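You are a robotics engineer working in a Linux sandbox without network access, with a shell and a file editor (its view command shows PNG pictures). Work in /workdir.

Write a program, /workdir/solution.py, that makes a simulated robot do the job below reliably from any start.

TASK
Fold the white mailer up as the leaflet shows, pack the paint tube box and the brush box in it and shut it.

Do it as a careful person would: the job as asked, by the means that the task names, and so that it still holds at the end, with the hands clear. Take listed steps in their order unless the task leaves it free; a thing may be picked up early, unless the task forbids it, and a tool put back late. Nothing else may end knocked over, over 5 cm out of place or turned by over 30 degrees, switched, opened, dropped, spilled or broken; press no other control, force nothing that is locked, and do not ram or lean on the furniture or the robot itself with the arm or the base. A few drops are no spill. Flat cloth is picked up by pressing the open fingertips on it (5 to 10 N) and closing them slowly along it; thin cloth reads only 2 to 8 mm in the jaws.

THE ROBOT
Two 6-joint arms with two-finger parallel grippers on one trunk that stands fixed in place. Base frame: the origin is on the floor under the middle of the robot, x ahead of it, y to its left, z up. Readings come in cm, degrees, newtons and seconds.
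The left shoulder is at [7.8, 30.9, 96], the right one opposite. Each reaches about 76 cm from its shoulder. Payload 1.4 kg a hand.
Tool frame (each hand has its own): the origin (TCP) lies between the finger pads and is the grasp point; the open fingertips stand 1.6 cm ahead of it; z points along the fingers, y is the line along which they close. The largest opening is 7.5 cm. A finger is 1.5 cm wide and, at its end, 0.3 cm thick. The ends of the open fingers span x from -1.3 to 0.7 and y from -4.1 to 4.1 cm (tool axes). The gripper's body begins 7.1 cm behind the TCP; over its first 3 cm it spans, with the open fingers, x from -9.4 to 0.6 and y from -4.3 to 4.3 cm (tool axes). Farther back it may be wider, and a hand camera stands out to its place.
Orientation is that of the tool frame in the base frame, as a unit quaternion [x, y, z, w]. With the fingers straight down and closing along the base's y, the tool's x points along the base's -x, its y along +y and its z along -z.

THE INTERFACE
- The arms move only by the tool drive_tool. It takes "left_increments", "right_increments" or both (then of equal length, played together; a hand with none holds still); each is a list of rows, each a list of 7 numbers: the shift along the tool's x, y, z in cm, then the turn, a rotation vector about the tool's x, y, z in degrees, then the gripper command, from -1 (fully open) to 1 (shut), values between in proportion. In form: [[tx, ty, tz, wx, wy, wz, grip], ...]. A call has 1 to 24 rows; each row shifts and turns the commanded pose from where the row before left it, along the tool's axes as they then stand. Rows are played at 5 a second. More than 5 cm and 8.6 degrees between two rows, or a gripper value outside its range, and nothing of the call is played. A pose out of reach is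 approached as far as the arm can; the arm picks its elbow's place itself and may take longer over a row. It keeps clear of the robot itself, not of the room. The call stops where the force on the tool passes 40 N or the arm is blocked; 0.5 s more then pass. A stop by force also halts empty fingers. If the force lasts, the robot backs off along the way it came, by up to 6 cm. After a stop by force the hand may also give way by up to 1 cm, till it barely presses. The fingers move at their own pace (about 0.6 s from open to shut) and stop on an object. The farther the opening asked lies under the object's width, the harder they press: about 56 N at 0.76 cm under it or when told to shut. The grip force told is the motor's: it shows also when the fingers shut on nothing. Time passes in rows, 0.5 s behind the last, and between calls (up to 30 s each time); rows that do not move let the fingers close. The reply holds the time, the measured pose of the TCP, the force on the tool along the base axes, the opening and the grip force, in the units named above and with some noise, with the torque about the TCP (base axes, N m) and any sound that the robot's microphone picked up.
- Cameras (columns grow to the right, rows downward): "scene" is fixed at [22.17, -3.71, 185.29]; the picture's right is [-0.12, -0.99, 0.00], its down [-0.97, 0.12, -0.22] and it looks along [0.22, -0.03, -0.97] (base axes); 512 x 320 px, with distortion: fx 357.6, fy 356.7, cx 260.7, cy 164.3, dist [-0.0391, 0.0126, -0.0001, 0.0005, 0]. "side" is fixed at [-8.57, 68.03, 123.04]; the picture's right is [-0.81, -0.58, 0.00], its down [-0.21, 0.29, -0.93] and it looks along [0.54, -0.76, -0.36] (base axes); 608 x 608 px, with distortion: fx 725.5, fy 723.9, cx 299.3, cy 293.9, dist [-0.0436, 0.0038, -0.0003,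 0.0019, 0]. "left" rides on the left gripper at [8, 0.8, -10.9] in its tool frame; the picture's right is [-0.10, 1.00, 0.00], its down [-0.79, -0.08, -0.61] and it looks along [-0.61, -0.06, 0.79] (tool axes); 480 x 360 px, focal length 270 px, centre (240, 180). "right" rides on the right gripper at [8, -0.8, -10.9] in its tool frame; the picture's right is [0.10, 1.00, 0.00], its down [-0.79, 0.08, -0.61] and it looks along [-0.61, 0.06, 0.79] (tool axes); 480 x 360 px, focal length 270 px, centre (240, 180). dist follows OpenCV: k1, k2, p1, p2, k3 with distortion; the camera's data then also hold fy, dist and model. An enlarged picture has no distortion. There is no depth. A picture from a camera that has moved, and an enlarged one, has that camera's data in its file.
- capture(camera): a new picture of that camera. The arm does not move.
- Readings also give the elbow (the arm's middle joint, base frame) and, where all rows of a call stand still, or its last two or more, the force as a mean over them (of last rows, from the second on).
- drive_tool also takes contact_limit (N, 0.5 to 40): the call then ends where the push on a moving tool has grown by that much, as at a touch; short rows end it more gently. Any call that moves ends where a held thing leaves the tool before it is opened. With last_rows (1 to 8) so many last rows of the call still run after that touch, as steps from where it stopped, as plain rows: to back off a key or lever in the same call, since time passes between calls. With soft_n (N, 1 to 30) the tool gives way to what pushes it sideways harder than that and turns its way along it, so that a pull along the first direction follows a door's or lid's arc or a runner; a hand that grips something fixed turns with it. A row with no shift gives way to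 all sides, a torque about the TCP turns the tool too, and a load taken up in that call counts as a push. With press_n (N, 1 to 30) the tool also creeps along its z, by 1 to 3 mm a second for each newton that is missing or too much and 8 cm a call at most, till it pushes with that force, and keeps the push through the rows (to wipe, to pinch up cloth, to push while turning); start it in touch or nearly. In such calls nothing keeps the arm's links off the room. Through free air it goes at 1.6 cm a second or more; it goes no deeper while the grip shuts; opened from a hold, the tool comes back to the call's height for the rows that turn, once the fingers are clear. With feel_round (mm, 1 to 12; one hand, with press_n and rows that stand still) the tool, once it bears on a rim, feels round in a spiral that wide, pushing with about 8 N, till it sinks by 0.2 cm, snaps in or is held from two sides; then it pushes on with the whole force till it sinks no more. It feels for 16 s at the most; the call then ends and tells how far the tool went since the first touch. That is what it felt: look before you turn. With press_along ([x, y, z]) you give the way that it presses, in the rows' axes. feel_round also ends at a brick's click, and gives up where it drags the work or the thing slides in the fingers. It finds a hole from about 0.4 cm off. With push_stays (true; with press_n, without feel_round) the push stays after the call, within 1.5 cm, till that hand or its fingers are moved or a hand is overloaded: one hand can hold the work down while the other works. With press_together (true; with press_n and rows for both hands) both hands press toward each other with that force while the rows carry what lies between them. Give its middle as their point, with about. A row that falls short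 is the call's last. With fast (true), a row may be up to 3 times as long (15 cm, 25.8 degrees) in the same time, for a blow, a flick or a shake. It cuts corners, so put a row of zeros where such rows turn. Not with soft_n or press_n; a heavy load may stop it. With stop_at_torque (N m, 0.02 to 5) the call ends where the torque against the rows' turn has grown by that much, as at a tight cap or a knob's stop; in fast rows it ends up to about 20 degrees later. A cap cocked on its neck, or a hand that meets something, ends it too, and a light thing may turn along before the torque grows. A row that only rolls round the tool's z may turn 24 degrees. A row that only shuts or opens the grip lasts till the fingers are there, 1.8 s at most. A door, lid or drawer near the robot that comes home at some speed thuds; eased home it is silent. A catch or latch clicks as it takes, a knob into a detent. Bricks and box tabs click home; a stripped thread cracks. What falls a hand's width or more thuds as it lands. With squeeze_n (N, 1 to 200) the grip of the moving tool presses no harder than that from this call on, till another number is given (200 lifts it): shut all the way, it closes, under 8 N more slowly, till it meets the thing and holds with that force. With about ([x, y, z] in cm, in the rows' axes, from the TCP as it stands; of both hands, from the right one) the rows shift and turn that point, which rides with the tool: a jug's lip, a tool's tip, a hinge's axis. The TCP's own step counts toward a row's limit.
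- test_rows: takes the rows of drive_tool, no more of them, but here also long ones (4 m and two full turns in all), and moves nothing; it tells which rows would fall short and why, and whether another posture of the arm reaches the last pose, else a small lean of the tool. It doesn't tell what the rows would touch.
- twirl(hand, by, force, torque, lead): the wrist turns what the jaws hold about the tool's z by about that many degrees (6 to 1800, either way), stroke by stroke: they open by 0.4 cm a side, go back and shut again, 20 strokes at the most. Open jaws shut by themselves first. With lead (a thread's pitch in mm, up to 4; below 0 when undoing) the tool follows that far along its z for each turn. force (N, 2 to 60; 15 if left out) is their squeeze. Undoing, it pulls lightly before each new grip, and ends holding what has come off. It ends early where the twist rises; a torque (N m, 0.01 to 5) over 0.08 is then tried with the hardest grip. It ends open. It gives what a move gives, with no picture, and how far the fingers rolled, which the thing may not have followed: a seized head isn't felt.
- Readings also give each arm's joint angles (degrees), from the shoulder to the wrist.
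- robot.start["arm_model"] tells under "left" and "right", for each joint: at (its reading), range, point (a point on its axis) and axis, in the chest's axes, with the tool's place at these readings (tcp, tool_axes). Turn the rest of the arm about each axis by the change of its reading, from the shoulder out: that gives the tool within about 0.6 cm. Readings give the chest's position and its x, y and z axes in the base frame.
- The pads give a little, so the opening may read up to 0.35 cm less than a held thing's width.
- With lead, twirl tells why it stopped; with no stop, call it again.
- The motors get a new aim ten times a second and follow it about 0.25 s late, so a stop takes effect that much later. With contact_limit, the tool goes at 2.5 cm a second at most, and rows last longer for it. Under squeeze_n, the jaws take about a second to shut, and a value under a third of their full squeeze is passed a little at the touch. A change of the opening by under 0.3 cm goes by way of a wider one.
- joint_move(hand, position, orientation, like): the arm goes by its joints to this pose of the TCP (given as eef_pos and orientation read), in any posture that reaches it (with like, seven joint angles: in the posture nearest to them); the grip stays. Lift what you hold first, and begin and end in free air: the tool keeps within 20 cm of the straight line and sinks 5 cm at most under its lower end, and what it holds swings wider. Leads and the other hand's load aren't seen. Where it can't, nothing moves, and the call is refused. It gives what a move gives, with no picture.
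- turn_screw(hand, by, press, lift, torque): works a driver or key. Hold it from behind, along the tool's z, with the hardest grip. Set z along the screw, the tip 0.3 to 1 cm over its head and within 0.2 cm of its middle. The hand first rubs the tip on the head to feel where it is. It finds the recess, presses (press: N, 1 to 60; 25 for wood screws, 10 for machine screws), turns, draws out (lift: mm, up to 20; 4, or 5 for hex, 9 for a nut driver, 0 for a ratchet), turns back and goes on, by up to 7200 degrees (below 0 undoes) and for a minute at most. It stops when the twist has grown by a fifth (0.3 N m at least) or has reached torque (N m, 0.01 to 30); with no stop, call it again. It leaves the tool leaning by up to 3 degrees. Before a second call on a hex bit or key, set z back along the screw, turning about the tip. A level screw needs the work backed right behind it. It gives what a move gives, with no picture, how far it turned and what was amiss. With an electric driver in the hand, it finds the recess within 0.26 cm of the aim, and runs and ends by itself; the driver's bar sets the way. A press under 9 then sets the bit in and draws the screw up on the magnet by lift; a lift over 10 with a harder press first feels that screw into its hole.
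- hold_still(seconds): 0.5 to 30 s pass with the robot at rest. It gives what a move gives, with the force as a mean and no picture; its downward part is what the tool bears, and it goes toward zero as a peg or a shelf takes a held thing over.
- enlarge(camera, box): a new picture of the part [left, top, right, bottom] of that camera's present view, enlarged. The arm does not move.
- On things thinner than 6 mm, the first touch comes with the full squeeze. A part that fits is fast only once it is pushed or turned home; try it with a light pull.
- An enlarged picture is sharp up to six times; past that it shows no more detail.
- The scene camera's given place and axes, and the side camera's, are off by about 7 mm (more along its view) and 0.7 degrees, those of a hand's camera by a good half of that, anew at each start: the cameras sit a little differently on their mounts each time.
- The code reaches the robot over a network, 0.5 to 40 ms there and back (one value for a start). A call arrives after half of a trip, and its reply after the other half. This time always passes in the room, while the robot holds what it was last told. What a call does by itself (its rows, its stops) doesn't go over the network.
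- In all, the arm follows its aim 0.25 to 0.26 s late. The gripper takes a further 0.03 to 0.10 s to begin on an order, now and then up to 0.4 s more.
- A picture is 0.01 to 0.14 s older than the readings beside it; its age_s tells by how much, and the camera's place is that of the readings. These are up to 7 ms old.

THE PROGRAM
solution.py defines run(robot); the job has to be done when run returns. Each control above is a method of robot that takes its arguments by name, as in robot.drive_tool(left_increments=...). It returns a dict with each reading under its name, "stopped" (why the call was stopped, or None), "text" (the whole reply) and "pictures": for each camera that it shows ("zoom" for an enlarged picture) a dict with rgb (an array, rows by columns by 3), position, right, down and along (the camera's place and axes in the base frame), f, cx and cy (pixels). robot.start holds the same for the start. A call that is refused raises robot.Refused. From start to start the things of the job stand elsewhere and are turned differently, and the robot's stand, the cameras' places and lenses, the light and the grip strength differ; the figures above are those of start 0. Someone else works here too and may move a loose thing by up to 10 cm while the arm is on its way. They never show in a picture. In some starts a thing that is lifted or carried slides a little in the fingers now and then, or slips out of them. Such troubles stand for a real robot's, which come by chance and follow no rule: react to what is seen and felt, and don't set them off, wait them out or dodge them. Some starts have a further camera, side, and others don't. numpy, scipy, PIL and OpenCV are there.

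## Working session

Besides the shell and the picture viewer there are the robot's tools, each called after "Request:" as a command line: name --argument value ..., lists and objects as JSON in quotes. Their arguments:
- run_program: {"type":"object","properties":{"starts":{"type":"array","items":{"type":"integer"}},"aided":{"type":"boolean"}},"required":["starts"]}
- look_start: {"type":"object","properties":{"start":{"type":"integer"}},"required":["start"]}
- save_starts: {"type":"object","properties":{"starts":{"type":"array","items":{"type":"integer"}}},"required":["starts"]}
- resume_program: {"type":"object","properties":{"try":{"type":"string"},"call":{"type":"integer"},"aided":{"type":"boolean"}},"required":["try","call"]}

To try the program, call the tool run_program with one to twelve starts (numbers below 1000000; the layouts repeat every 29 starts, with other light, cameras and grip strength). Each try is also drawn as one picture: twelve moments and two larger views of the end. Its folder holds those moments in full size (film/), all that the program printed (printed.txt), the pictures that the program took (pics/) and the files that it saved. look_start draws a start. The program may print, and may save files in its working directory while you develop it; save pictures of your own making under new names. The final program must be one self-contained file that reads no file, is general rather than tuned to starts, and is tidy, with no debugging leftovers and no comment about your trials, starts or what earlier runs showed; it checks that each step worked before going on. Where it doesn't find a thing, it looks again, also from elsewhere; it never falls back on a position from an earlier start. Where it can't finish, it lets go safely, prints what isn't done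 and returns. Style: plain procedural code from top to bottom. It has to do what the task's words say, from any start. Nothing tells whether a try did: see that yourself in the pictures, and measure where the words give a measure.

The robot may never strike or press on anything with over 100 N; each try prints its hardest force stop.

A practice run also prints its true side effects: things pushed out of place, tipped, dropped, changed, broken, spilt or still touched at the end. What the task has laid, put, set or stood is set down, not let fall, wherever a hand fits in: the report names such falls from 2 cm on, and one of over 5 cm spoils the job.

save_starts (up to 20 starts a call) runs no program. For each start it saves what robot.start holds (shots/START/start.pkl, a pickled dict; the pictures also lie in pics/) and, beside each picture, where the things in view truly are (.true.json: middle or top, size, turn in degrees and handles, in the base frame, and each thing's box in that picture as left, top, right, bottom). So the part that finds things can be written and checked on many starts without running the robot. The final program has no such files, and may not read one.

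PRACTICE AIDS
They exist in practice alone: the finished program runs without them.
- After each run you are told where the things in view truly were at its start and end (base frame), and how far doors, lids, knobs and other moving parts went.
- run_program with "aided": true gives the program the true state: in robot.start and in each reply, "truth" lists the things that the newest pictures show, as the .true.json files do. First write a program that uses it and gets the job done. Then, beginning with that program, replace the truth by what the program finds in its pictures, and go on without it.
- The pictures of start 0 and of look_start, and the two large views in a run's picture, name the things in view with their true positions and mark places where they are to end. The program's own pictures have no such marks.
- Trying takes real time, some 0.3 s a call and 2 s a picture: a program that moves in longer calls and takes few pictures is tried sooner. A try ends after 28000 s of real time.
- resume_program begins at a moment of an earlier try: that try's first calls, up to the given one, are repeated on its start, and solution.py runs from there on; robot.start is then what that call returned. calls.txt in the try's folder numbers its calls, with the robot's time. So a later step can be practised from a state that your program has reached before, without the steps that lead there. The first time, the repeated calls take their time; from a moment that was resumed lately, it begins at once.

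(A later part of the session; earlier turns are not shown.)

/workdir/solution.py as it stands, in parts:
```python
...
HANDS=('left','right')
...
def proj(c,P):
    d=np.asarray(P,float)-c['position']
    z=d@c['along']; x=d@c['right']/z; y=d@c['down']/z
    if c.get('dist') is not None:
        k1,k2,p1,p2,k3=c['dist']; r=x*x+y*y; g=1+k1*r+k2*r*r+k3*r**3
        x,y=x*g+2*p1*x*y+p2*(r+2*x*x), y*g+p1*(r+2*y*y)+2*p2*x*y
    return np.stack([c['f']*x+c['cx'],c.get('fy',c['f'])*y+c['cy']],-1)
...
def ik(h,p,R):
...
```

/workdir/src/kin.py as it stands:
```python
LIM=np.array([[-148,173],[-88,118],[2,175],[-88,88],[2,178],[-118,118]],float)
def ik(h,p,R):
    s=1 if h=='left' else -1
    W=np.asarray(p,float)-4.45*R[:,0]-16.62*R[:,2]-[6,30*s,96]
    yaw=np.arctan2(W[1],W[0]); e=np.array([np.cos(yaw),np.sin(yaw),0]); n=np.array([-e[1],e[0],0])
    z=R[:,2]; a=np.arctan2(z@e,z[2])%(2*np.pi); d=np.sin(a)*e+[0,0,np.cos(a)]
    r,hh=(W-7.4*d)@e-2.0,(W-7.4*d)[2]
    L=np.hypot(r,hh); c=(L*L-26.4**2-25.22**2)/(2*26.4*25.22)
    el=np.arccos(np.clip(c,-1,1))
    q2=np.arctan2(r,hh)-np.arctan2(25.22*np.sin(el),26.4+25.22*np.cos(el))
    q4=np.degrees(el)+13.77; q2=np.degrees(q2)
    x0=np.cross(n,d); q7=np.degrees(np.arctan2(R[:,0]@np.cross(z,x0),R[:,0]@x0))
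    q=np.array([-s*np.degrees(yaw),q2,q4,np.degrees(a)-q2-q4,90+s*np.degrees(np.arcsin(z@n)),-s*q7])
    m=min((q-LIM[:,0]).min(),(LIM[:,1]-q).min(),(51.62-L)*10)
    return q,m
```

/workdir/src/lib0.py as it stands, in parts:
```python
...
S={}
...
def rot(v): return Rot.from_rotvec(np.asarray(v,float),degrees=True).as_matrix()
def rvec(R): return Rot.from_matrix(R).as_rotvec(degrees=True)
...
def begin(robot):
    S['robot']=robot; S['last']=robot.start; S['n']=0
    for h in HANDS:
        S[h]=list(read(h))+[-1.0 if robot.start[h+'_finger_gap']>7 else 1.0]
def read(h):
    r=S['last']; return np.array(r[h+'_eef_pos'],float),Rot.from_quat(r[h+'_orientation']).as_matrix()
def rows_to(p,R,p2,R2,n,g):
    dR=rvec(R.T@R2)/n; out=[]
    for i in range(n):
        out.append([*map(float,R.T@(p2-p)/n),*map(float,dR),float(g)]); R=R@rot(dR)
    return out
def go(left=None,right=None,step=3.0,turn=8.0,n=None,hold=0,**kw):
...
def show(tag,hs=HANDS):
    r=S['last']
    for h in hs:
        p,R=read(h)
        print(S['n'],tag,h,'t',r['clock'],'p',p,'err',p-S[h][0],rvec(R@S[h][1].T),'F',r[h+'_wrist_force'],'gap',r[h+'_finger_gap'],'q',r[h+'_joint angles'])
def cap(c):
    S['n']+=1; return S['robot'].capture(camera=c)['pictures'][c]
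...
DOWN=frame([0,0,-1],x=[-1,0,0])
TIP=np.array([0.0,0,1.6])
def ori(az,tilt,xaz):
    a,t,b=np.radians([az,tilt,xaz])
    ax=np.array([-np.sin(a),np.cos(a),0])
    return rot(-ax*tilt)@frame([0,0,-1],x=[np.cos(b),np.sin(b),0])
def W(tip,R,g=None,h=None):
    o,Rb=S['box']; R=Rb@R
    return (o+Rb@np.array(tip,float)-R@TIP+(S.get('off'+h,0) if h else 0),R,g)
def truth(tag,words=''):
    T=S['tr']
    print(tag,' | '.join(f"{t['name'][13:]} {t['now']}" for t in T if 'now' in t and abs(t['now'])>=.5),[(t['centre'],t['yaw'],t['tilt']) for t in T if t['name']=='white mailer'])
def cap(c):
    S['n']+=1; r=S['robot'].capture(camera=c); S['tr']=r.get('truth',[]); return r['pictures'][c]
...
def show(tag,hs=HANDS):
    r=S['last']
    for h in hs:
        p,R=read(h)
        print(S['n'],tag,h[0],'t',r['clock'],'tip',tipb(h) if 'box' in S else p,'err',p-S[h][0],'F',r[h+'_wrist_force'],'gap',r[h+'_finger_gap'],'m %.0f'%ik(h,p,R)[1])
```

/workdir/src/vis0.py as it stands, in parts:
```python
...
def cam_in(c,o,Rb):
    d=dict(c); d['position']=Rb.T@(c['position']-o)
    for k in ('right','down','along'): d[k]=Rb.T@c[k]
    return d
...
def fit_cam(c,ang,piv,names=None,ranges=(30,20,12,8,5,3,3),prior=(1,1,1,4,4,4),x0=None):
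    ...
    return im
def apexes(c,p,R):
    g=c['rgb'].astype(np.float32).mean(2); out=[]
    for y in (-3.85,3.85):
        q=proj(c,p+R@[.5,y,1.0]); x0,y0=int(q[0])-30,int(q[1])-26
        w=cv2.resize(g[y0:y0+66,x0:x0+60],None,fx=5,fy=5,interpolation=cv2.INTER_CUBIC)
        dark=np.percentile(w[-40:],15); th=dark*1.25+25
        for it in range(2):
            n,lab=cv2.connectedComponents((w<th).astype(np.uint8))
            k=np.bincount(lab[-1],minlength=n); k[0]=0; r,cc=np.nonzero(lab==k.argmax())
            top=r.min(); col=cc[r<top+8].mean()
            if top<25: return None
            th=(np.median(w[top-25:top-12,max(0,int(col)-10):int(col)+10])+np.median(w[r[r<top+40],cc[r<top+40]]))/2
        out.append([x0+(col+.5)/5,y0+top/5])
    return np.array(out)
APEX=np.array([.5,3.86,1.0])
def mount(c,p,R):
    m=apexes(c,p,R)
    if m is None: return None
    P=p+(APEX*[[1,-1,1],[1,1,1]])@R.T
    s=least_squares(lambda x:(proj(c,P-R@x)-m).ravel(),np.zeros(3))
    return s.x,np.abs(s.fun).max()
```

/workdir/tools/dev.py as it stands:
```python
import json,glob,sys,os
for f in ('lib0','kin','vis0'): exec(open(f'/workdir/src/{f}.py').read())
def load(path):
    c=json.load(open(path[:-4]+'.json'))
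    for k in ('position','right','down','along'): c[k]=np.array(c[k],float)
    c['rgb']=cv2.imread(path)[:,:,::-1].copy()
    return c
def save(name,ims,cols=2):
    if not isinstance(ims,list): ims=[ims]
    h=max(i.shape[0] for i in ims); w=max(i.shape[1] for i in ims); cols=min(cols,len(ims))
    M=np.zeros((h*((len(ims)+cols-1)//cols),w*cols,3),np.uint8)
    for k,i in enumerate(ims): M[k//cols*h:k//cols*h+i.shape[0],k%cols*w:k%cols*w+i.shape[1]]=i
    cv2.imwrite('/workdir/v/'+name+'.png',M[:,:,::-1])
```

```bash
cd /workdir; python3 - <<'E'
s=open('src/vis0.py').read()
s=s.replace("APEX=np.array([.5,3.86,1.0])","APEX=np.array([.6,3.86,1.3])").replace("th=dark*1.25+25","th=(dark+np.percentile(w[:100],50))/2")
open('src/vis0.py','w').write(s)
s=open('src/lib0.py').read()
s=s.replace("TIP=np.array([0.0,0,1.6])","TIP=np.array([0.0,0,1.3])").replace("""'m %.0f'%ik(h,p,R)[1])""","""'m %.0f'%ik(h,p,R)[1],'dq',(ik(h,p,R)[0]-ik(h,*S[h][:2])[0]).round(1))""")
s+='''
def calib(h,ang={},names=None):
    o,Rb=S['box']; c=cap(h); p,R=read(h)
    if 'mount'+h not in S:
        m=mount(c,p,R); print('mount',h,m); S['mount'+h]=m[0]
    c['position']=c['position']+R@S['mount'+h]
    c=cam_in(c,o,Rb); tip=Rb.T@(p+R@TIP-o)
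    x,cc,q,m=fit_cam(c,ang,tip,names); print('calib',h,x,q); S['off'+h]=-Rb@x[:3]
def path(P,g=None,**kw):
    """P: {hand:[(p,R,g),...]} equal lengths"""
    rows={}
    for h,L in P.items():
        p,R,g=S[h]; rows[h]=[]
        for p2,R2,g2 in L:
            g=g if g2 is None else g2
            rows[h]+=rows_to(p,R,p2,R2,1,g); p,R=p2,R2
        S[h]=[p,R,g]
    for i in range(0,len(rows[h]),24):
        r=S['last']=S['robot'].drive_tool(**{h+'_increments':rows[h][i:i+24] for h in P},**kw); S['n']+=1
        if r['stopped']: print('STOP',r['stopped'])
    return r
def look(tag,cam='right'):
    cap(cam); truth(tag)
'''
open('src/lib0.py','w').write(s)
E
cat > src/e2.py <<'E'
def run(robot):
    begin(robot)
    S['box']=(np.array([41.1,-4.9,74]),rot([0,0,-.7]))
    RL=ori(-90,30,180); RR=ori(90,10,180)
    go(left=W([0,3,8],RL,-1),right=W([0,-13,8],RR,-1)); show('pre')
    calib('left'); calib('right')
    go(left=W([0,0,2],RL,1,'left'),right=W([0,-20.3,2],RR,1,'right')); show('pre')
    for z in (0,-1,-2):
        go(left=W([0,-z*.3,z],RL,1,'left'),right=W([0,-20.3,max(z,-.8)],RR,1,'right'),hold=2); show('down')
    calib('right')
    def arc(r,a,up=0,u=0): a=np.radians(a); return [u,-8.3-r*np.cos(a),.15+r*np.sin(a)+up]
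    go(right=W([0,-18.2,-.6],RR,1,'right'),step=.4); show('push',['right']); look('')
    for a0,a1 in ((0,10),(10,20),(20,30)):
        path({'right':[W(arc(9.9,a,.6),RR,1,'right') for a in np.linspace(a0,a1,6)]}); show('arc',['right']); look('arc')
    go(right=W(arc(13,28),RR,1,'right')); look('free')
    go(right=W([0,-21,.0],RR,1,'right')); look('free')
    RR=ori(90,35,180)
    go(right=W([0,-21,.0],RR,1,'right')); show('low',['right'])
    go(right=W([0,-16,.0],RR,1,'right'),step=1); show('under',['right']); look('under')
    for a in (45,60,90):
        path({'right':[W(arc(4,b,0),RR,1,'right') for b in np.linspace(10,a,6)]}); show('arc',['right']); look('arc %d'%a)
        go(right=W([0,-18,.5],RR,1,'right')); look('free')
        go(right=W([0,-15,.0],RR,1,'right'))
    robot.hold_still(seconds=20); look('later')
E
cat src/{lib0,kin,vis0,e2}.py > solution.py
```

```text
(no output)
```

Request:
run_program --starts '[0]' --aided true

```text
start 0: the program crashed; ended at 4 s after 2 calls; force stops 0; side effects: none; picture: runs/008_start0/film.png
truly, at the start (base frame, cm): white mailer middle [41.1, -4.9, 74.1], turned -91.0 degrees; paint tube box middle [55.9, -25.3, 76.0], turned -133.0 degrees; white mailer inside top [41.5, -4.9, 74.3], turned -91.0 degrees; brush box middle [56.6, 11.4, 75.5], turned -61.0 degrees; white mailer right inner wall middle [40.9, -21.2, 74.1], turned to 0.0 degrees (shut 90.0, open 0.0); white mailer left inner wall middle [41.3, 11.4, 74.1], turned to -0.0 degrees (shut 90.0, open 0.0); white mailer left wall top middle [41.2, 8.7, 74.1], turned to -0.0 degrees (shut 90.0, open 0.0); white mailer right wall top middle [40.9, -18.5, 74.1], turned to -0.0 degrees (shut 90.0, open 0.0)
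truly, at the end (base frame, cm): white mailer middle [41.1, -4.9, 74.1], turned -91.0 degrees; paint tube box middle [55.9, -25.3, 76.0], turned -133.0 degrees; white mailer inside top [41.5, -4.9, 74.3], turned -91.0 degrees; brush box middle [56.6, 11.4, 75.5], turned -61.0 degrees; white mailer right wall top middle [40.9, -18.5, 74.1], turned to -0.0 degrees (shut 90.0, open 0.0); white mailer right inner wall middle [40.9, -21.2, 74.1], turned to 0.0 degrees (shut 90.0, open 0.0); white mailer right outer wall middle [40.9, -15.7, 74.1], turned to -0.0 degrees (shut 90.0, open 0.0); white mailer left outer wall middle [41.2, 5.9, 74.1], turned to -0.0 degrees (shut 90.0, open 0.0); white mailer left back ear middle [47.9, 4.9, 74.1], turned to 0.0 degrees (shut 90.0, open 0.0); white mailer right front ear middle [34.3, -14.6, 74.1], turned to -0.0 degrees (shut 90.0, open 0.0); white mailer right back ear middle [47.6, -14.8, 74.1], turned to 0.0 degrees (shut 90.0, open 0.0); white mailer back wall middle [47.9, -5.0, 74.1], turned to -0.0 degrees (shut 90.0, open 0.0); white mailer left front ear middle [34.5, 5.1, 74.1], turned to -0.0 degrees (shut 90.0, open 0.0); white mailer left wall top middle [41.2, 8.7, 74.1], turned to -0.0 degrees (shut 90.0, open 0.0); white mailer front wall middle [34.3, -4.8, 74.1], turned to 0.0 degrees (shut 90.0, open 0.0); white mailer left inner wall middle [41.3, 11.4, 74.1], turned to -0.0 degrees (shut 90.0, open 0.0)
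truly, parts that move: white mailer right inner wall turns from 90 (shut) to 0 (open) degrees: 0 at the start, 0 to 0 on the way, 0 at the end; white mailer left inner wall turns from 90 (shut) to 0 (open) degrees: -0 at the start, -0 to -0 on the way, -0 at the end; white mailer left wall top turns from 90 (shut) to 0 (open) degrees: -0 at the start, -0 to -0 on the way, -0 at the end; white mailer right wall top turns from 90 (shut) to 0 (open) degrees: -0 at the start, -0 to -0 on the way, -0 at the end; white mailer right outer wall turns from 90 (shut) to 0 (open) degrees: -0 at the start, -0 to -0 on the way, -0 at the end; white mailer left outer wall turns from 90 (shut) to 0 (open) degrees: -0 at the start, -0 to -0 on the way, -0 at the end; white mailer left back ear turns from 90 (shut) to 0 (open) degrees: 0 at the start, 0 to 0 on the way, 0 at the end; white mailer right front ear turns from 90 (shut) to 0 (open) degrees: -0 at the start, -0 to -0 on the way, -0 at the end
1 pre l t 4.0 tip [-0.13  3.52  8.34] err [-0.13  0.51  0.34] F [-0.7, 1.1, 0.6] gap 7.49 m 51 dq [-0.3 -1.2  1.   0.3  0.6 -0.3]
1 pre r t 4.0 tip [ -0.14 -13.5    8.18] err [-0.15 -0.49  0.18] F [-1.7, -0.6, -0.5] gap 7.5 m 39 dq [-0.5 -0.6  0.5  0.2  0.3 -0.6]
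mount left None
Traceback (most recent call last):
  File "solution.py", line 250, in run
    calib('left'); calib('right')
    ~~~~~^^^^^^^^
  File "solution.py", line 87, in calib
    m=mount(c,p,R); print('mount',h,m); S['mount'+h]=m[0]
                                                     ~^^^
TypeError: 'NoneType' object is not subscriptable
```

```bash
cd /workdir; cat $(ls -d runs/* | tail -1)/printed.txt | head -24
```

```text
1 pre l t 4.0 tip [-0.13  3.52  8.34] err [-0.13  0.51  0.34] F [-0.7, 1.1, 0.6] gap 7.49 m 51 dq [-0.3 -1.2  1.   0.3  0.6 -0.3]
1 pre r t 4.0 tip [ -0.14 -13.5    8.18] err [-0.15 -0.49  0.18] F [-1.7, -0.6, -0.5] gap 7.5 m 39 dq [-0.5 -0.6  0.5  0.2  0.3 -0.6]
mount left None
Traceback (most recent call last):
  File "solution.py", line 250, in run
    calib('left'); calib('right')
    ~~~~~^^^^^^^^
  File "solution.py", line 87, in calib
    m=mount(c,p,R); print('mount',h,m); S['mount'+h]=m[0]
                                                     ~^^^
TypeError: 'NoneType' object is not subscriptable
```

```bash
cd /workdir; python3 - <<'E'
s=open('src/vis0.py').read()
a=s.index('def apexes'); b=s.index('APEX=')
s=s[:a]+'''def apexes(c,p,R):
    g=c['rgb'][...,1].astype(np.float32); out=[]
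    for y in (-3.85,3.85):
        q=proj(c,p+R@[.6,y,1.3]); x0,y0=int(q[0])-30,int(q[1])-30
        w=cv2.resize(g[y0:y0+70,x0:x0+60],None,fx=5,fy=5,interpolation=cv2.INTER_CUBIC)
        th=(np.percentile(w[-60:],20)+np.percentile(w[:100],25))/2
        for it in range(3):
            n,lab=cv2.connectedComponents((w<th).astype(np.uint8))
            k=np.bincount(lab[-1],minlength=n); k[0]=0; r,cc=np.nonzero(lab==k.argmax())
            top=r.min(); col=cc[r<top+8].mean()
            if top<25 or k.max()==0: return None
            th=(np.percentile(w[top-25:top+10,max(0,int(col)-25):int(col)+25],35)+np.median(w[r[r<top+40],cc[r<top+40]]))/2
        out.append([x0+(col+.5)/5,y0+top/5])
    return np.array(out)
'''+s[b:]
open('src/vis0.py','w').write(s)
E
python3 - <<'E'
exec(open('tools/dev.py').read())
import pickle
X={h:[] for h in HANDS}
for i in range(20):
    s=pickle.load(open(f'shots/{i}/start.pkl','rb')); S['last']=s
    for h in HANDS:
        m=mount(s['pictures'][h],*read(h)); print(i,h[0],m and (m[0].round(2).tolist(),float(round(m[1],1))),end='; ')
        if m and m[1]<1: X[h].append(m[0])
for h in HANDS: print(np.mean(X[h],0),np.std(X[h],0),len(X[h]))
c=load(glob.glob('runs/008_start0/pics/002_left.png')[0])
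R=ori(-90,30,180); R=np.stack([c['right'],c['down'],c['along']],1)@np.array([[-.1,1,0],[-.79,-.08,-.61],[-.61,-.06,.79]]); print(mount(c,c['position']-R@[7.95,.78,-10.96],R))
E
cat src/{lib0,kin,vis0,e2}.py > solution.py
```

```text
0 l ([0.81, -0.05, -0.46], 0.0); 0 r ([-0.27, 0.41, 0.54], 0.2); 1 l ([-0.31, 0.15, 0.11], 0.3); 1 r None; 2 l ([-0.29, -0.45, 0.32], 0.2); 2 r ([0.11, -0.09, 0.03], 0.3); 3 l ([-0.42, -0.32, 0.06], 0.7); 3 r ([-0.38, -0.06, 0.67], 0.3); 4 l ([-0.03, 0.03, -0.26], 0.1); 4 r ([-0.16, -0.4, 0.14], 0.2); 5 l None; 5 r ([-0.14, 0.1, -0.45], 0.2); 6 l ([-0.57, 0.22, -0.18], 0.1); 6 r ([-0.26, 0.2, 0.25], 0.2); 7 l ([-0.58, -0.06, -0.27], 0.2); 7 r None; 8 l ([-0.06, -0.28, 0.51], 0.0); 8 r None; 9 l None; 9 r ([-0.32, 0.13, 0.2], 0.1); 10 l ([0.21, 0.15, -0.06], 0.2); 10 r ([0.43, -0.23, -0.3], 0.2); 11 l ([0.15, -0.09, 0.4], 0.2); 11 r ([-0.27, 0.1, -0.24], 0.0); 12 l ([-0.1, -0.25, 0.58], 0.6); 12 r None; 13 l ([0.15, 0.05, -0.29], 0.1); 13 r None; 14 l ([0.18, -0.09, 0.38], 0.0); 14 r None; 15 l ([0.18, 0.23, -0.22], 0.4); 15 r ([0.12, 0.06, 0.09], 0.5); 16 l ([0.18, -0.65, 0.14], 0.5); 16 r ([0.16, 0.01, -0.46], 0.2); 17 l ([0.91, -0.18, -0.67], 0.3); 17 r None; 18 l ([-0.58, -0.15, 0.57], 0.4); 18 r ([-0.08, -0.08, 0.15], 0.0); 19 l ([-0.03, -0.5, -0.38], 0.3); 19 r ([-0.0, 0.05, -0.05], 0.0); [-0.01 -0.13  0.01] [0.41 0.24 0.37] 18
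[-0.08  0.02  0.04] [0.23 0.19 0.33] 13
(array([ 0.87, -0.12, -0.59]), np.float64(0.05019031181896594))
```

Request:
run_program --starts '[0]' --aided true

```text
start 0: the program crashed; ended at 24 s after 24 calls; force stops 1, the hardest at 40 N; side effects: mailer is still touched; picture: runs/009_start0/film.png
truly, at the start (base frame, cm): white mailer middle [41.1, -4.9, 74.1], turned -91.0 degrees; paint tube box middle [55.9, -25.3, 76.0], turned -133.0 degrees; white mailer inside top [41.5, -4.9, 74.3], turned -91.0 degrees; brush box middle [56.6, 11.4, 75.5], turned -61.0 degrees; white mailer right inner wall middle [40.9, -21.2, 74.1], turned to 0.0 degrees (shut 90.0, open 0.0); white mailer left inner wall middle [41.3, 11.4, 74.1], turned to -0.0 degrees (shut 90.0, open 0.0); white mailer left wall top middle [41.2, 8.7, 74.1], turned to -0.0 degrees (shut 90.0, open 0.0); white mailer right wall top middle [40.9, -18.5, 74.1], turned to -0.0 degrees (shut 90.0, open 0.0)
truly, at the end (base frame, cm): white mailer middle [41.2, -5.1, 74.1], turned -91.0 degrees; paint tube box middle [55.9, -25.3, 76.0], turned -133.0 degrees; white mailer inside top [41.6, -5.1, 74.3], turned -91.0 degrees; brush box middle [56.6, 11.4, 75.5], turned -61.0 degrees; white mailer right inner wall middle [41.0, -21.4, 74.2], turned to -0.0 degrees (shut 90.0, open 0.0); white mailer right wall top middle [41.1, -18.7, 74.2], turned to -0.1 degrees (shut 90.0, open 0.0); white mailer back wall middle [48.1, -5.2, 74.2], turned to 0.0 degrees (shut 90.0, open 0.0); white mailer front wall middle [34.4, -5.1, 74.2], turned to 0.0 degrees (shut 90.0, open 0.0); white mailer right outer wall middle [41.1, -15.9, 74.2], turned to 0.0 degrees (shut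 90.0, open 0.0); white mailer left outer wall middle [41.3, 5.7, 74.2], turned to 0.0 degrees (shut 90.0, open 0.0); white mailer left back ear middle [48.0, 4.6, 74.2], turned to 0.0 degrees (shut 90.0, open 0.0); white mailer left front ear middle [34.6, 4.8, 74.2], turned to 0.0 degrees (shut 90.0, open 0.0); white mailer right back ear middle [47.8, -15.1, 74.2], turned to 0.0 degrees (shut 90.0, open 0.0); white mailer left wall top middle [41.4, 8.5, 74.2], turned to -0.0 degrees (shut 90.0, open 0.0); white mailer right front ear middle [34.4, -14.9, 74.2], turned to 0.0 degrees (shut 90.0, open 0.0); white mailer lid middle [54.8, -5.3, 74.2], turned to 0.0 degrees (shut 90.0, open 0.0)
truly, parts that move: white mailer right inner wall turns from 90 (shut) to 0 (open) degrees: 0 at the start, 0 to 0 on the way, -0 at the end; white mailer left inner wall turns from 90 (shut) to 0 (open) degrees: -0 at the start, -0 to -0 on the way, -0 at the end; white mailer left wall top turns from 90 (shut) to 0 (open) degrees: -0 at the start, -0 to -0 on the way, -0 at the end; white mailer right wall top turns from 90 (shut) to 0 (open) degrees: -0 at the start, -0.1 to -0 on the way, -0.1 at the end; white mailer right outer wall turns from 90 (shut) to 0 (open) degrees: -0 at the start, -0 to -0 on the way, 0 at the end; white mailer left outer wall turns from 90 (shut) to 0 (open) degrees: -0 at the start, -0 to -0 on the way, 0 at the end; white mailer left back ear turns from 90 (shut) to 0 (open) degrees: 0 at the start, 0 to 0 on the way, 0 at the end; white mailer right front ear turns from 90 (shut) to 0 (open) degrees: -0 at the start, -0 to -0 on the way, 0 at the end
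2.46] F [-0.8, 1.9, 6.4] gap 0.02 m 62 dq [-0.  -2.6 -0.3  1.7 -1.7  0.4]
7 down r t 10.8 tip [  0.38 -20.36   0.2 ] err [ 0.36 -0.06  1.  ] F [-0.7, -1.0, 4.3] gap 0.0 m 53 dq [ 0.1 -1.4 -0.4  1.1  0.4 -0. ]
calib right [-0.18  0.37  0.07  0.18  0.82 -1.59] (163, 0.9631901840490797, 0.08766553863440185)
9 push r t 13.3 tip [  0.16 -19.55   0.29] err [ 0.13 -1.31  0.89] F [-1.5, -2.6, 5.3] gap 0.0 m 52 dq [-1.2 -1.6  0.1  1.3  1.8 -1.2]
  [([41.2, -5.1, 74.1], -91.0, 0)]
11 arc r t 15.1 tip [ -0.44 -18.51   1.62] err [-0.43 -0.43 -0.85] F [-0.1, 0.1, -1.0] gap 0.0 m 49 dq [-0.3  0.9  0.7 -0.8  0.7 -0.3]
arc  [([41.2, -5.1, 74.1], -91.0, 0)]
13 arc r t 16.8 tip [ -0.33 -18.16   3.24] err [-0.32 -0.53 -0.89] F [0.1, 0.0, -0.2] gap 0.0 m 46 dq [-0.4  1.1  0.6 -0.8  0.7 -0.4]
arc  [([41.2, -5.1, 74.1], -91.0, 0)]
15 arc r t 18.6 tip [ -0.36 -17.36   4.91] err [-0.34 -0.47 -0.79] F [0.1, 0.8, -0.5] gap 0.0 m 43 dq [-0.4  0.9  0.6 -0.5  0.6 -0.5]
arc  [([41.2, -5.1, 74.1], -91.0, 0)]
free  [([41.2, -5.1, 74.1], -91.0, 0)]
free  [([41.2, -5.1, 74.1], -91.0, 0)]
21 low r t 22.0 tip [  0.18 -21.07   0.34] err [ 0.16 -0.05  0.35] F [-1.0, 0.4, 1.3] gap 0.0 m 49 dq [ 0.2 -1.   0.5 -0.4  0.7  0.5]
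STOP stopped in row 6 (right hand): the force on the tool passed its limit at 40 N (the readings are from after the stop); the commanded pose is now the measured one
22 under r t 23.6 tip [  0.69 -19.03   0.5 ] err [0. 0. 0.] F [0.4, -0.5, -0.6] gap 0.0 m 52 dq [0. 0. 0. 0. 0. 0.]
under  [([41.2, -5.1, 74.1], -91.0, 0)]
Traceback (most recent call last):
  File "solution.py", line 265, in run
    path({'right':[W(arc(4,b,0),RR,1,'right') for b in np.linspace(10,a,6)]}); show('arc',['right']); look('arc %d'%a)
    ~~~~^^^^^^^^^^^^^^^^^^^^^^^^^^^^^^^^^^^^^^^^^^^^^^^^^^^^^^^^^^^^^^^^^^^^^
  File "solution.py", line 101, in path
    r=S['last']=S['robot'].drive_tool(**{h+'_increments':rows[h][i:i+24] for h in P},**kw); S['n']+=1
                ~~~~~~~~~~~~~~~~~~~~~^^^^^^^^^^^^^^^^^^^^^^^^^^^^^^^^^^^^^^^^^^^^^^^^^^^^^
Refused: row 1 steps farther than a row can; nothing moved
```

```bash
cd /workdir; cat $(ls -d runs/* | tail -1)/printed.txt | head -24
```

```text
1 pre l t 4.1 tip [-0.04  3.49  8.33] err [-0.03  0.48  0.33] F [-1.8, 1.5, 0.5] gap 7.49 m 50 dq [-0.3 -0.8  0.3  0.9  0.6 -0.5]
1 pre r t 4.1 tip [ -0.2  -13.5    8.19] err [-0.2  -0.49  0.19] F [-0.6, -0.5, -0.4] gap 7.5 m 38 dq [-0.5 -0.5  0.4  0.5  0.3 -0.6]
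mount left (array([ 0.81, -0.06, -0.54]), np.float64(0.21926533783354785))
calib left [ 0.21  0.93 -0.47  1.34  2.84 -0.06] (235, 0.9914893617021276, 0.07626669081323711)
mount right (array([-0.28,  0.34,  0.59]), np.float64(0.3261690491375475))
calib right [-0.   -0.13 -0.04 -0.02  0.71 -1.86] (226, 1.0, 0.10775601255115547)
4 pre l t 7.4 tip [-0.21  0.26  2.36] err [-0.2   0.27  0.36] F [-1.7, 1.7, 0.8] gap 0.02 m 59 dq [-0.2 -0.9  1.   0.1 -0.5 -0.3]
4 pre r t 7.4 tip [  0.51 -20.19   2.51] err [0.49 0.11 0.51] F [0.5, -0.3, 0.9] gap 0.0 m 49 dq [ 0.4 -0.5 -0.7  0.4  0.5  0.3]
5 down l t 8.5 tip [-0.03  0.11  0.67] err [-0.02  0.12  0.66] F [-0.5, -0.2, 0.5] gap 0.02 m 61 dq [-0.2 -1.1  0.6  0.2 -0.4 -0.3]
5 down r t 8.5 tip [  0.31 -20.37   0.51] err [ 0.3  -0.06  0.51] F [1.0, -0.4, -0.5] gap 0.0 m 52 dq [ 0.1 -0.7 -0.3  0.4  0.5  0. ]
6 down l t 9.6 tip [0.13 0.03 0.57] err [ 0.12 -0.25  1.56] F [-0.4, 0.4, 1.6] gap 0.02 m 62 dq [-0.  -1.9  0.   1.1 -0.6 -0.1]
6 down r t 9.6 tip [  0.38 -20.35   0.2 ] err [ 0.36 -0.05  1.  ] F [0.3, 0.4, 4.9] gap 0.0 m 53 dq [ 0.1 -1.4 -0.4  1.1  0.5  0.1]
7 down l t 10.8 tip [ 0.19 -0.04  0.48] err [ 0.19 -0.6   2.46] F [-0.8, 1.9, 6.4] gap 0.02 m 62 dq [-0.  -2.6 -0.3  1.7 -1.7  0.4]
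7 down r t 10.8 tip [  0.38 -20.36   0.2 ] err [ 0.36 -0.06  1.  ] F [-0.7, -1.0, 4.3] gap 0.0 m 53 dq [ 0.1 -1.4 -0.4  1.1  0.4 -0. ]
calib right [-0.18  0.37  0.07  0.18  0.82 -1.59] (163, 0.9631901840490797, 0.08766553863440185)
9 push r t 13.3 tip [  0.16 -19.55   0.29] err [ 0.13 -1.31  0.89] F [-1.5, -2.6, 5.3] gap 0.0 m 52 dq [-1.2 -1.6  0.1  1.3  1.8 -1.2]
  [([41.2, -5.1, 74.1], -91.0, 0)]
11 arc r t 15.1 tip [ -0.44 -18.51   1.62] err [-0.43 -0.43 -0.85] F [-0.1, 0.1, -1.0] gap 0.0 m 49 dq [-0.3  0.9  0.7 -0.8  0.7 -0.3]
arc  [([41.2, -5.1, 74.1], -91.0, 0)]
13 arc r t 16.8 tip [ -0.33 -18.16   3.24] err [-0.32 -0.53 -0.89] F [0.1, 0.0, -0.2] gap 0.0 m 46 dq [-0.4  1.1  0.6 -0.8  0.7 -0.4]
arc  [([41.2, -5.1, 74.1], -91.0, 0)]
15 arc r t 18.6 tip [ -0.36 -17.36   4.91] err [-0.34 -0.47 -0.79] F [0.1, 0.8, -0.5] gap 0.0 m 43 dq [-0.4  0.9  0.6 -0.5  0.6 -0.5]
arc  [([41.2, -5.1, 74.1], -91.0, 0)]
free  [([41.2, -5.1, 74.1], -91.0, 0)]
```

```bash
cd /workdir; cat > src/e3.py <<'E'
def run(robot):
    begin(robot); rng=np.random.default_rng(1)
    T=[t for t in robot.start['truth'] if t['name']=='white mailer'][0]
    W_=[t for t in robot.start['truth'] if 'inner wall' in t['name']]
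    S['box']=(np.array([*T['centre'][:2],74]),rot([0,0,T['yaw']+90]))
    log=[]
    for h in HANDS:
        s=1 if h=='left' else -1; home=list(S[h])
        go(**{h:W([0,3*s,8],ori(-90*s,25,180),-1)}); calib(h)
        k=0
        while k<36:
            if k%3==0:
                tip=np.array([rng.uniform(-6,6),s*rng.uniform(-3,12),rng.uniform(4,9)]); a=(-70*s+rng.uniform(-60,60),rng.uniform(5,40),180+s*rng.uniform(-80,70))
                t=W(tip,ori(*a),-1)
                if ik(h,*t[:2])[1]<8 or (t[0]+t[1]@[8,0,-11])[2]<82: continue
            else: t=(S[h][0]+rng.normal(size=3)*[1,1,.5],rot(rng.normal(size=3)*1.5)@S[h][1],-1)
            before=S['last'][h+'_joint angles']; k+=1
            go(**{h:t}); c=cap(h); p,R=read(h)
            log.append(dict(h=h,cmd=t,p=p,R=R,q=S['last'][h+'_joint angles'],q0=before,c=c,F=S['last'][h+'_wrist_force']))
        go(**{h:(S[h][0]+[0,0,5],None)}); go(**{h:home})
    pickle.dump((log,S['box'],{h:S['mount'+h] for h in HANDS},robot.start['arm_model']),open('log.pkl','wb'))
E
cat src/{lib0,kin,vis0,e3}.py > solution.py
```

```text
(no output)
```

Request:
run_program --starts '[0,5]' --aided true

```text
start 0: the program ran to its end; ended at 112 s after 152 calls; force stops 0; side effects: none; picture: runs/010_start0/film.png
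truly, at the start (base frame, cm): white mailer middle [41.1, -4.9, 74.1], turned -91.0 degrees; paint tube box middle [55.9, -25.3, 76.0], turned -133.0 degrees; white mailer inside top [41.5, -4.9, 74.3], turned -91.0 degrees; brush box middle [56.6, 11.4, 75.5], turned -61.0 degrees; white mailer right inner wall middle [40.9, -21.2, 74.1], turned to 0.0 degrees (shut 90.0, open 0.0); white mailer left inner wall middle [41.3, 11.4, 74.1], turned to -0.0 degrees (shut 90.0, open 0.0); white mailer left wall top middle [41.2, 8.7, 74.1], turned to -0.0 degrees (shut 90.0, open 0.0); white mailer right wall top middle [40.9, -18.5, 74.1], turned to -0.0 degrees (shut 90.0, open 0.0)
truly, at the end (base frame, cm): white mailer middle [41.0, -4.9, 74.2], turned -91.0 degrees; paint tube box middle [55.9, -25.3, 76.0], turned -133.0 degrees; white mailer inside top [41.4, -4.9, 74.3], turned -91.0 degrees; brush box middle [56.6, 11.4, 75.5], turned -61.0 degrees; white mailer right inner wall middle [40.8, -21.2, 74.2], turned to -0.0 degrees (shut 90.0, open 0.0); white mailer left inner wall middle [41.1, 11.4, 74.2], turned to -0.0 degrees (shut 90.0, open 0.0); white mailer left wall top middle [41.1, 8.7, 74.2], turned to -0.0 degrees (shut 90.0, open 0.0); white mailer right wall top middle [40.9, -18.4, 74.2], turned to -0.0 degrees (shut 90.0, open 0.0)
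truly, parts that move: white mailer right inner wall turns from 90 (shut) to 0 (open) degrees: 0 at the start, 0 to 0 on the way, -0 at the end; white mailer left inner wall turns from 90 (shut) to 0 (open) degrees: -0 at the start, -0 to -0 on the way, -0 at the end; white mailer left wall top turns from 90 (shut) to 0 (open) degrees: -0 at the start, -0 to -0 on the way, -0 at the end; white mailer right wall top turns from 90 (shut) to 0 (open) degrees: -0 at the start, -0 to -0 on the way, -0 at the end; white mailer left outer wall turns from 90 (shut) to 0 (open) degrees: -0 at the start, -0 to -0 on the way, -0 at the end; white mailer left back ear turns from 90 (shut) to 0 (open) degrees: 0 at the start, 0 to 0 on the way, 0 at the end; white mailer back wall turns from 90 (shut) to 0 (open) degrees: -0 at the start, -0 to -0 on the way, -0 at the end; white mailer left front ear turns from 90 (shut) to 0 (open) degrees: -0 at the start, -0 to -0 on the way, 0 at the end
mount left (array([ 0.81, -0.06, -0.54]), np.float64(0.3558794390808373))
calib left [ 0.22  0.98 -0.46  1.37  2.81 -0.33] (236, 1.0, 0.05874354053999695)
mount right (array([-0.22,  0.37,  0.56]), np.float64(0.37643033433448636))
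calib right [ 0.07 -0.31 -0.15 -0.4   1.21 -2.06] (236, 1.0, 0.08219896013119585)

start 5: the program ran to its end; ended at 111 s after 152 calls; force stops 0; side effects: none; picture: runs/010_start5/film.png
truly, at the start (base frame, cm): white mailer middle [37.4, 7.3, 74.1], turned -88.0 degrees; paint tube box middle [51.8, -10.6, 76.0], turned -152.0 degrees; white mailer inside top [37.8, 7.3, 74.3], turned -88.0 degrees; brush box middle [51.3, 28.3, 75.5], turned -32.0 degrees; white mailer left inner wall middle [36.8, 23.5, 74.1], turned to -0.0 degrees (shut 90.0, open 0.0); white mailer left wall top middle [36.9, 20.8, 74.1], turned to -0.0 degrees (shut 90.0, open 0.0); white mailer right inner wall middle [38.0, -9.0, 74.1], turned to 0.0 degrees (shut 90.0, open 0.0); white mailer left front ear middle [30.3, 16.9, 74.1], turned to -0.0 degrees (shut 90.0, open 0.0); white mailer left outer wall middle [37.0, 18.1, 74.1], turned to -0.0 degrees (shut 90.0, open 0.0)
truly, at the end (base frame, cm): white mailer middle [37.4, 7.3, 74.1], turned -88.0 degrees; paint tube box middle [51.8, -10.6, 76.0], turned -152.0 degrees; white mailer inside top [37.8, 7.3, 74.3], turned -88.0 degrees; brush box middle [51.3, 28.3, 75.5], turned -32.0 degrees; white mailer left inner wall middle [36.8, 23.5, 74.1], turned to -0.0 degrees (shut 90.0, open 0.0); white mailer left wall top middle [36.9, 20.8, 74.1], turned to -0.0 degrees (shut 90.0, open 0.0); white mailer right inner wall middle [38.0, -9.0, 74.1], turned to 0.0 degrees (shut 90.0, open 0.0); white mailer left front ear middle [30.3, 16.9, 74.1], turned to -0.0 degrees (shut 90.0, open 0.0); white mailer left outer wall middle [37.0, 18.1, 74.1], turned to -0.0 degrees (shut 90.0, open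 0.0)
truly, parts that move: white mailer left inner wall turns from 90 (shut) to 0 (open) degrees: -0 at the start, -0 to -0 on the way, -0 at the end; white mailer left wall top turns from 90 (shut) to 0 (open) degrees: -0 at the start, -0 to -0 on the way, -0 at the end; white mailer right inner wall turns from 90 (shut) to 0 (open) degrees: 0 at the start, 0 to 0 on the way, 0 at the end; white mailer left front ear turns from 90 (shut) to 0 (open) degrees: -0 at the start, -0 to -0 on the way, -0 at the end; white mailer left outer wall turns from 90 (shut) to 0 (open) degrees: -0 at the start, -0 to -0 on the way, -0 at the end; white mailer front wall turns from 90 (shut) to 0 (open) degrees: 0 at the start, 0 to 0 on the way, 0 at the end; white mailer back wall turns from 90 (shut) to 0 (open) degrees: -0 at the start, -0 to -0 on the way, -0 at the end; white mailer left back ear turns from 90 (shut) to 0 (open) degrees: 0 at the start, 0 to 0 on the way, 0 at the end
mount left (array([-0.32,  0.29,  0.82]), np.float64(0.19507876326747464))
calib left [-0.05 -0.   -0.04  1.49 -1.35  2.8 ] (226, 1.0, 0.07438637089702593)
mount right (array([-0.14,  0.05, -0.49]), np.float64(0.355389237166321))
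calib right [ 0.07 -0.49 -0.35 -1.65  0.84 -2.14] (220, 1.0, 0.09967521129334558)
```

```bash
cd /workdir; ls runs; ls -la runs/01*/
```

```text
001_start0
003_start0
004_start0
005_start0
006_start0
007_start0
008_start0
009_start0
010_start0
010_start5
runs/010_start0/:
total 37920
drwxr-xr-x  4 agent agent     4096 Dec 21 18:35 .
drwxr-xr-x 12 agent agent     4096 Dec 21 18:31 ..
-rw-r--r--  1 agent agent     3020 Jan  1  1970 calls.txt
drwxr-xr-x  2 agent agent     4096 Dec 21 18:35 film
-rw-r--r--  1 agent agent  1400206 Jan  1  1970 film.png
-rw-r--r--  1 agent agent 37385401 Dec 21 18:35 log.pkl
drwxr-xr-x  2 agent agent     4096 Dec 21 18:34 pics
-rw-r--r--  1 agent agent      313 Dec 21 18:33 printed.txt
-rw-r--r--  1 agent agent    13820 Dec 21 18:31 solution.py

runs/010_start5/:
total 37916
drwxr-xr-x  4 agent agent     4096 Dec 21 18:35 .
drwxr-xr-x 12 agent agent     4096 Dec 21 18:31 ..
-rw-r--r--  1 agent agent     3020 Jan  1  1970 calls.txt
drwxr-xr-x  2 agent agent     4096 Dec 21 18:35 film
-rw-r--r--  1 agent agent  1393482 Jan  1  1970 film.png
-rw-r--r--  1 agent agent 37385401 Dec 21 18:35 log.pkl
drwxr-xr-x  2 agent agent     4096 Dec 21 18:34 pics
-rw-r--r--  1 agent agent      312 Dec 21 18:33 printed.txt
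-rw-r--r--  1 agent agent    13820 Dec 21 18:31 solution.py
```

```bash
cd /workdir; cat >> src/kin.py <<'E'
def fk(h,q):
    s=1 if h=='left' else -1
    yaw=np.radians(-s*q[0]); e=np.array([np.cos(yaw),np.sin(yaw),0]); n=np.array([-e[1],e[0],0])
    way=lambda a:np.sin(np.radians(a))*e+[0,0,np.cos(np.radians(a))]
    d=way(q[1]+q[2]+q[3]); W=np.array([6,30*s,96])+2*e+26.4*way(q[1])+25.22*way(q[1]+q[2]-13.77)+7.4*d
    b=np.radians(s*(q[4]-90)); z=np.cos(b)*d+np.sin(b)*n
    x=rot(-s*q[5]*z)@np.cross(n,d); R=np.stack([x,np.cross(z,x),z],1)
    return W+4.45*x+16.62*z,R
E
cat > tools/an1.py <<'E'
exec(open('tools/dev.py').read())
out={}
for st in (0,5):
    log,(o,Rb),mnt,am=pickle.load(open(f'runs/010_start{st}/log.pkl','rb'))
    for L in log:
        h=L['h']; c=dict(L['c']); p,R=L['p'],L['R']; c['position']=c['position']+R@mnt[h]
        tip=Rb.T@(p+R@TIP-o)
        x,cc,q,m=fit_cam(cam_in(c,o,Rb),{},tip); L['x']=np.r_[Rb@x[:3],Rb@x[3:]]; L['fit']=q; del L['c']
    out[st]=log
pickle.dump(out,open('v/an1.pkl','wb'))
E
python3 tools/an1.py; cat > tools/an2.py <<'E'
exec(open('tools/dev.py').read())
out=pickle.load(open('v/an1.pkl','rb'))
def jac(h,q):
    p,R=fk(h,q); J=[]
    for j in range(6):
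        d=np.zeros(6); d[j]=.01; p2,R2=fk(h,q+d); J.append(np.r_[p2+R2@TIP-p-R@TIP,rvec(R2@R.T)]/.01)
    return np.array(J).T
for st,log in out.items():
  for h in HANDS:
    LL=[L for L in log if L['h']==h and L['fit'][1]>.9]
    X=np.array([L['x'] for L in LL]); print(st,h,len(LL),'mean',X.mean(0),'std',X.std(0))
    Q=np.array([ik(h,L['p'],L['R'])[0] for L in LL]); QC=np.array([ik(h,*L['cmd'][:2])[0] for L in LL]); mv=np.array([np.delete(np.subtract(L['q'],L['q0']),2) for L in LL])
    D=Q-QC
    for j in range(6):
        a,b=D[mv[:,j]>.3,j],D[mv[:,j]<-.3,j]; print('  j',j,'up %.2f+-%.2f down %.2f+-%.2f'%(a.mean(),a.std(),b.mean(),b.std()))
    J=[jac(h,q) for q in Q]; w=np.array([1,1,1,.3,.3,.3])
    for name in ('off','off+box','off+box+grav','off+box+grav+play'):
        A=[]
        for Jk,q,d,L in zip(J,Q,D,LL):
            cols=[Jk]
            if 'box' in name:
                t=L['p']+L['R']@TIP-[41,0,74]
                cols+=[np.r_[np.eye(3),np.zeros((3,3))],np.r_[np.cross([0,0,.01745],t),0,0,1][:,None],np.r_[L['R'],np.zeros((3,3))],np.r_[np.zeros((3,3)),L['R']]]
            if 'grav' in name:
                com=Jk[:3]+np.cross(np.radians(Jk[3:]).T,L['R']@[-4.45,0,-14]).T
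                cols+=[Jk*com[2]*2]
            if 'play' in name: cols+=[Jk*np.clip(d*3,-1,1)]
            A.append(np.hstack(cols)*w[:,None])
        A=np.vstack(A); y=(X*w).ravel()
        s=np.linalg.solve(A.T@A+.003*np.eye(A.shape[1]),A.T@y); print('  ',name,((y-A@s).reshape(-1,6)/w).std(0))
    print('    ',s)
E
python3 tools/an2.py
```

```text
0 left 36 mean [ 0.3   0.95 -0.73  1.59  2.77 -0.52] std [0.15 0.2  0.21 0.31 0.27 0.27]
  j 0 up -0.28+-0.07 down 0.24+-0.19
  j 1 up -0.34+-0.80 down 0.93+-0.43
  j 2 up -0.48+-0.34 down 0.57+-0.40
  j 3 up -0.45+-0.29 down 0.28+-0.40
  j 4 up -0.36+-0.23 down 0.38+-0.28
  j 5 up -0.38+-0.17 down 0.25+-0.19
   off [0.17 0.2  0.13 0.36 0.31 0.27]
   off+box [0.1  0.09 0.07 0.17 0.19 0.25]
   off+box+grav [0.1  0.09 0.07 0.15 0.18 0.24]
   off+box+grav+play [0.07 0.05 0.06 0.11 0.14 0.17]
     [-0.34 -0.05  0.1   2.7  -0.29 -0.18  1.28  0.11 -0.23 -0.4   0.08 -0.11 -0.03  0.16  0.21  0.19  0.   -0.22 -0.08 -0.97 -1.58  0.    0.19  0.07  0.01  0.05  0.06  0.11]
0 right 36 mean [ 0.02 -0.21 -0.19 -0.15  0.96 -2.04] std [0.15 0.13 0.08 0.37 0.31 0.22]
  j 0 up -0.28+-0.07 down 0.36+-0.09
  j 1 up -0.57+-0.23 down 1.08+-0.18
  j 2 up -0.54+-0.34 down 0.43+-0.36
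  j 3 up -0.34+-0.26 down 0.48+-0.28
  j 4 up -0.06+-0.35 down 0.44+-0.21
  j 5 up -0.41+-0.19 down 0.45+-0.15
   off [0.09 0.14 0.07 0.26 0.26 0.2 ]
   off+box [0.08 0.13 0.08 0.14 0.19 0.21]
   off+box+grav [0.07 0.12 0.07 0.13 0.19 0.2 ]
   off+box+grav+play [0.05 0.06 0.06 0.11 0.15 0.11]
     [-0.35 -0.97 -0.34  0.51  0.23  0.73  0.2   0.14 -0.41 -0.33 -0.03  0.07 -0.12 -0.14  0.27  0.72  0.   -0.46 -0.64 -0.84 -1.47 -0.    0.2   0.09  0.08  0.08  0.    0.16]
5 left 36 mean [-0.03 -0.08  0.07  0.43 -1.28  2.69] std [0.11 0.12 0.22 0.7  0.57 0.41]
  j 0 up -0.37+-0.21 down 0.18+-0.16
  j 1 up -0.39+-0.48 down 0.87+-0.31
  j 2 up -0.41+-0.33 down 0.60+-0.43
  j 3 up -0.47+-0.46 down 0.37+-0.35
  j 4 up -0.35+-0.29 down 0.43+-0.14
  j 5 up -0.44+-0.17 down 0.35+-0.25
   off [0.1  0.11 0.1  0.16 0.25 0.24]
   off+box [0.08 0.1  0.04 0.15 0.19 0.23]
   off+box+grav [0.07 0.09 0.04 0.13 0.19 0.23]
   off+box+grav+play [0.06 0.06 0.04 0.12 0.17 0.17]
     [ 0.28 -1.44  1.13 -2.35  1.52  1.39 -0.48 -0.17  0.02  0.08 -0.06 -0.08 -0.08 -0.18  0.08 -1.39 -0.   -0.61 -0.13 -0.42 -1.94  0.    0.21  0.05  0.06  0.06  0.02  0.12]
5 right 36 mean [-0.   -0.52 -0.36 -1.18  0.48 -2.08] std [0.16 0.16 0.06 0.46 0.29 0.21]
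  j 0 up -0.21+-0.22 down 0.26+-0.18
  j 1 up -0.57+-0.61 down 0.92+-0.23
  j 2 up -0.45+-0.27 down 0.56+-0.75
  j 3 up -0.24+-0.55 down 0.48+-0.31
  j 4 up -0.40+-0.15 down 0.32+-0.23
  j 5 up -0.52+-0.16 down 0.38+-0.10
   off [0.11 0.12 0.06 0.2  0.17 0.23]
   off+box [0.1  0.11 0.05 0.15 0.16 0.22]
   off+box+grav [0.09 0.1  0.05 0.14 0.15 0.22]
   off+box+grav+play [0.06 0.07 0.05 0.12 0.12 0.18]
     [-0.04 -0.68 -0.05  0.38  1.38  0.92  0.25  0.06 -0.23  0.05  0.04  0.18 -0.15 -0.14  0.16  0.91 -0.   -0.36 -0.74 -1.18 -1.07 -0.    0.2   0.04  0.05  0.12  0.09  0.19]
```

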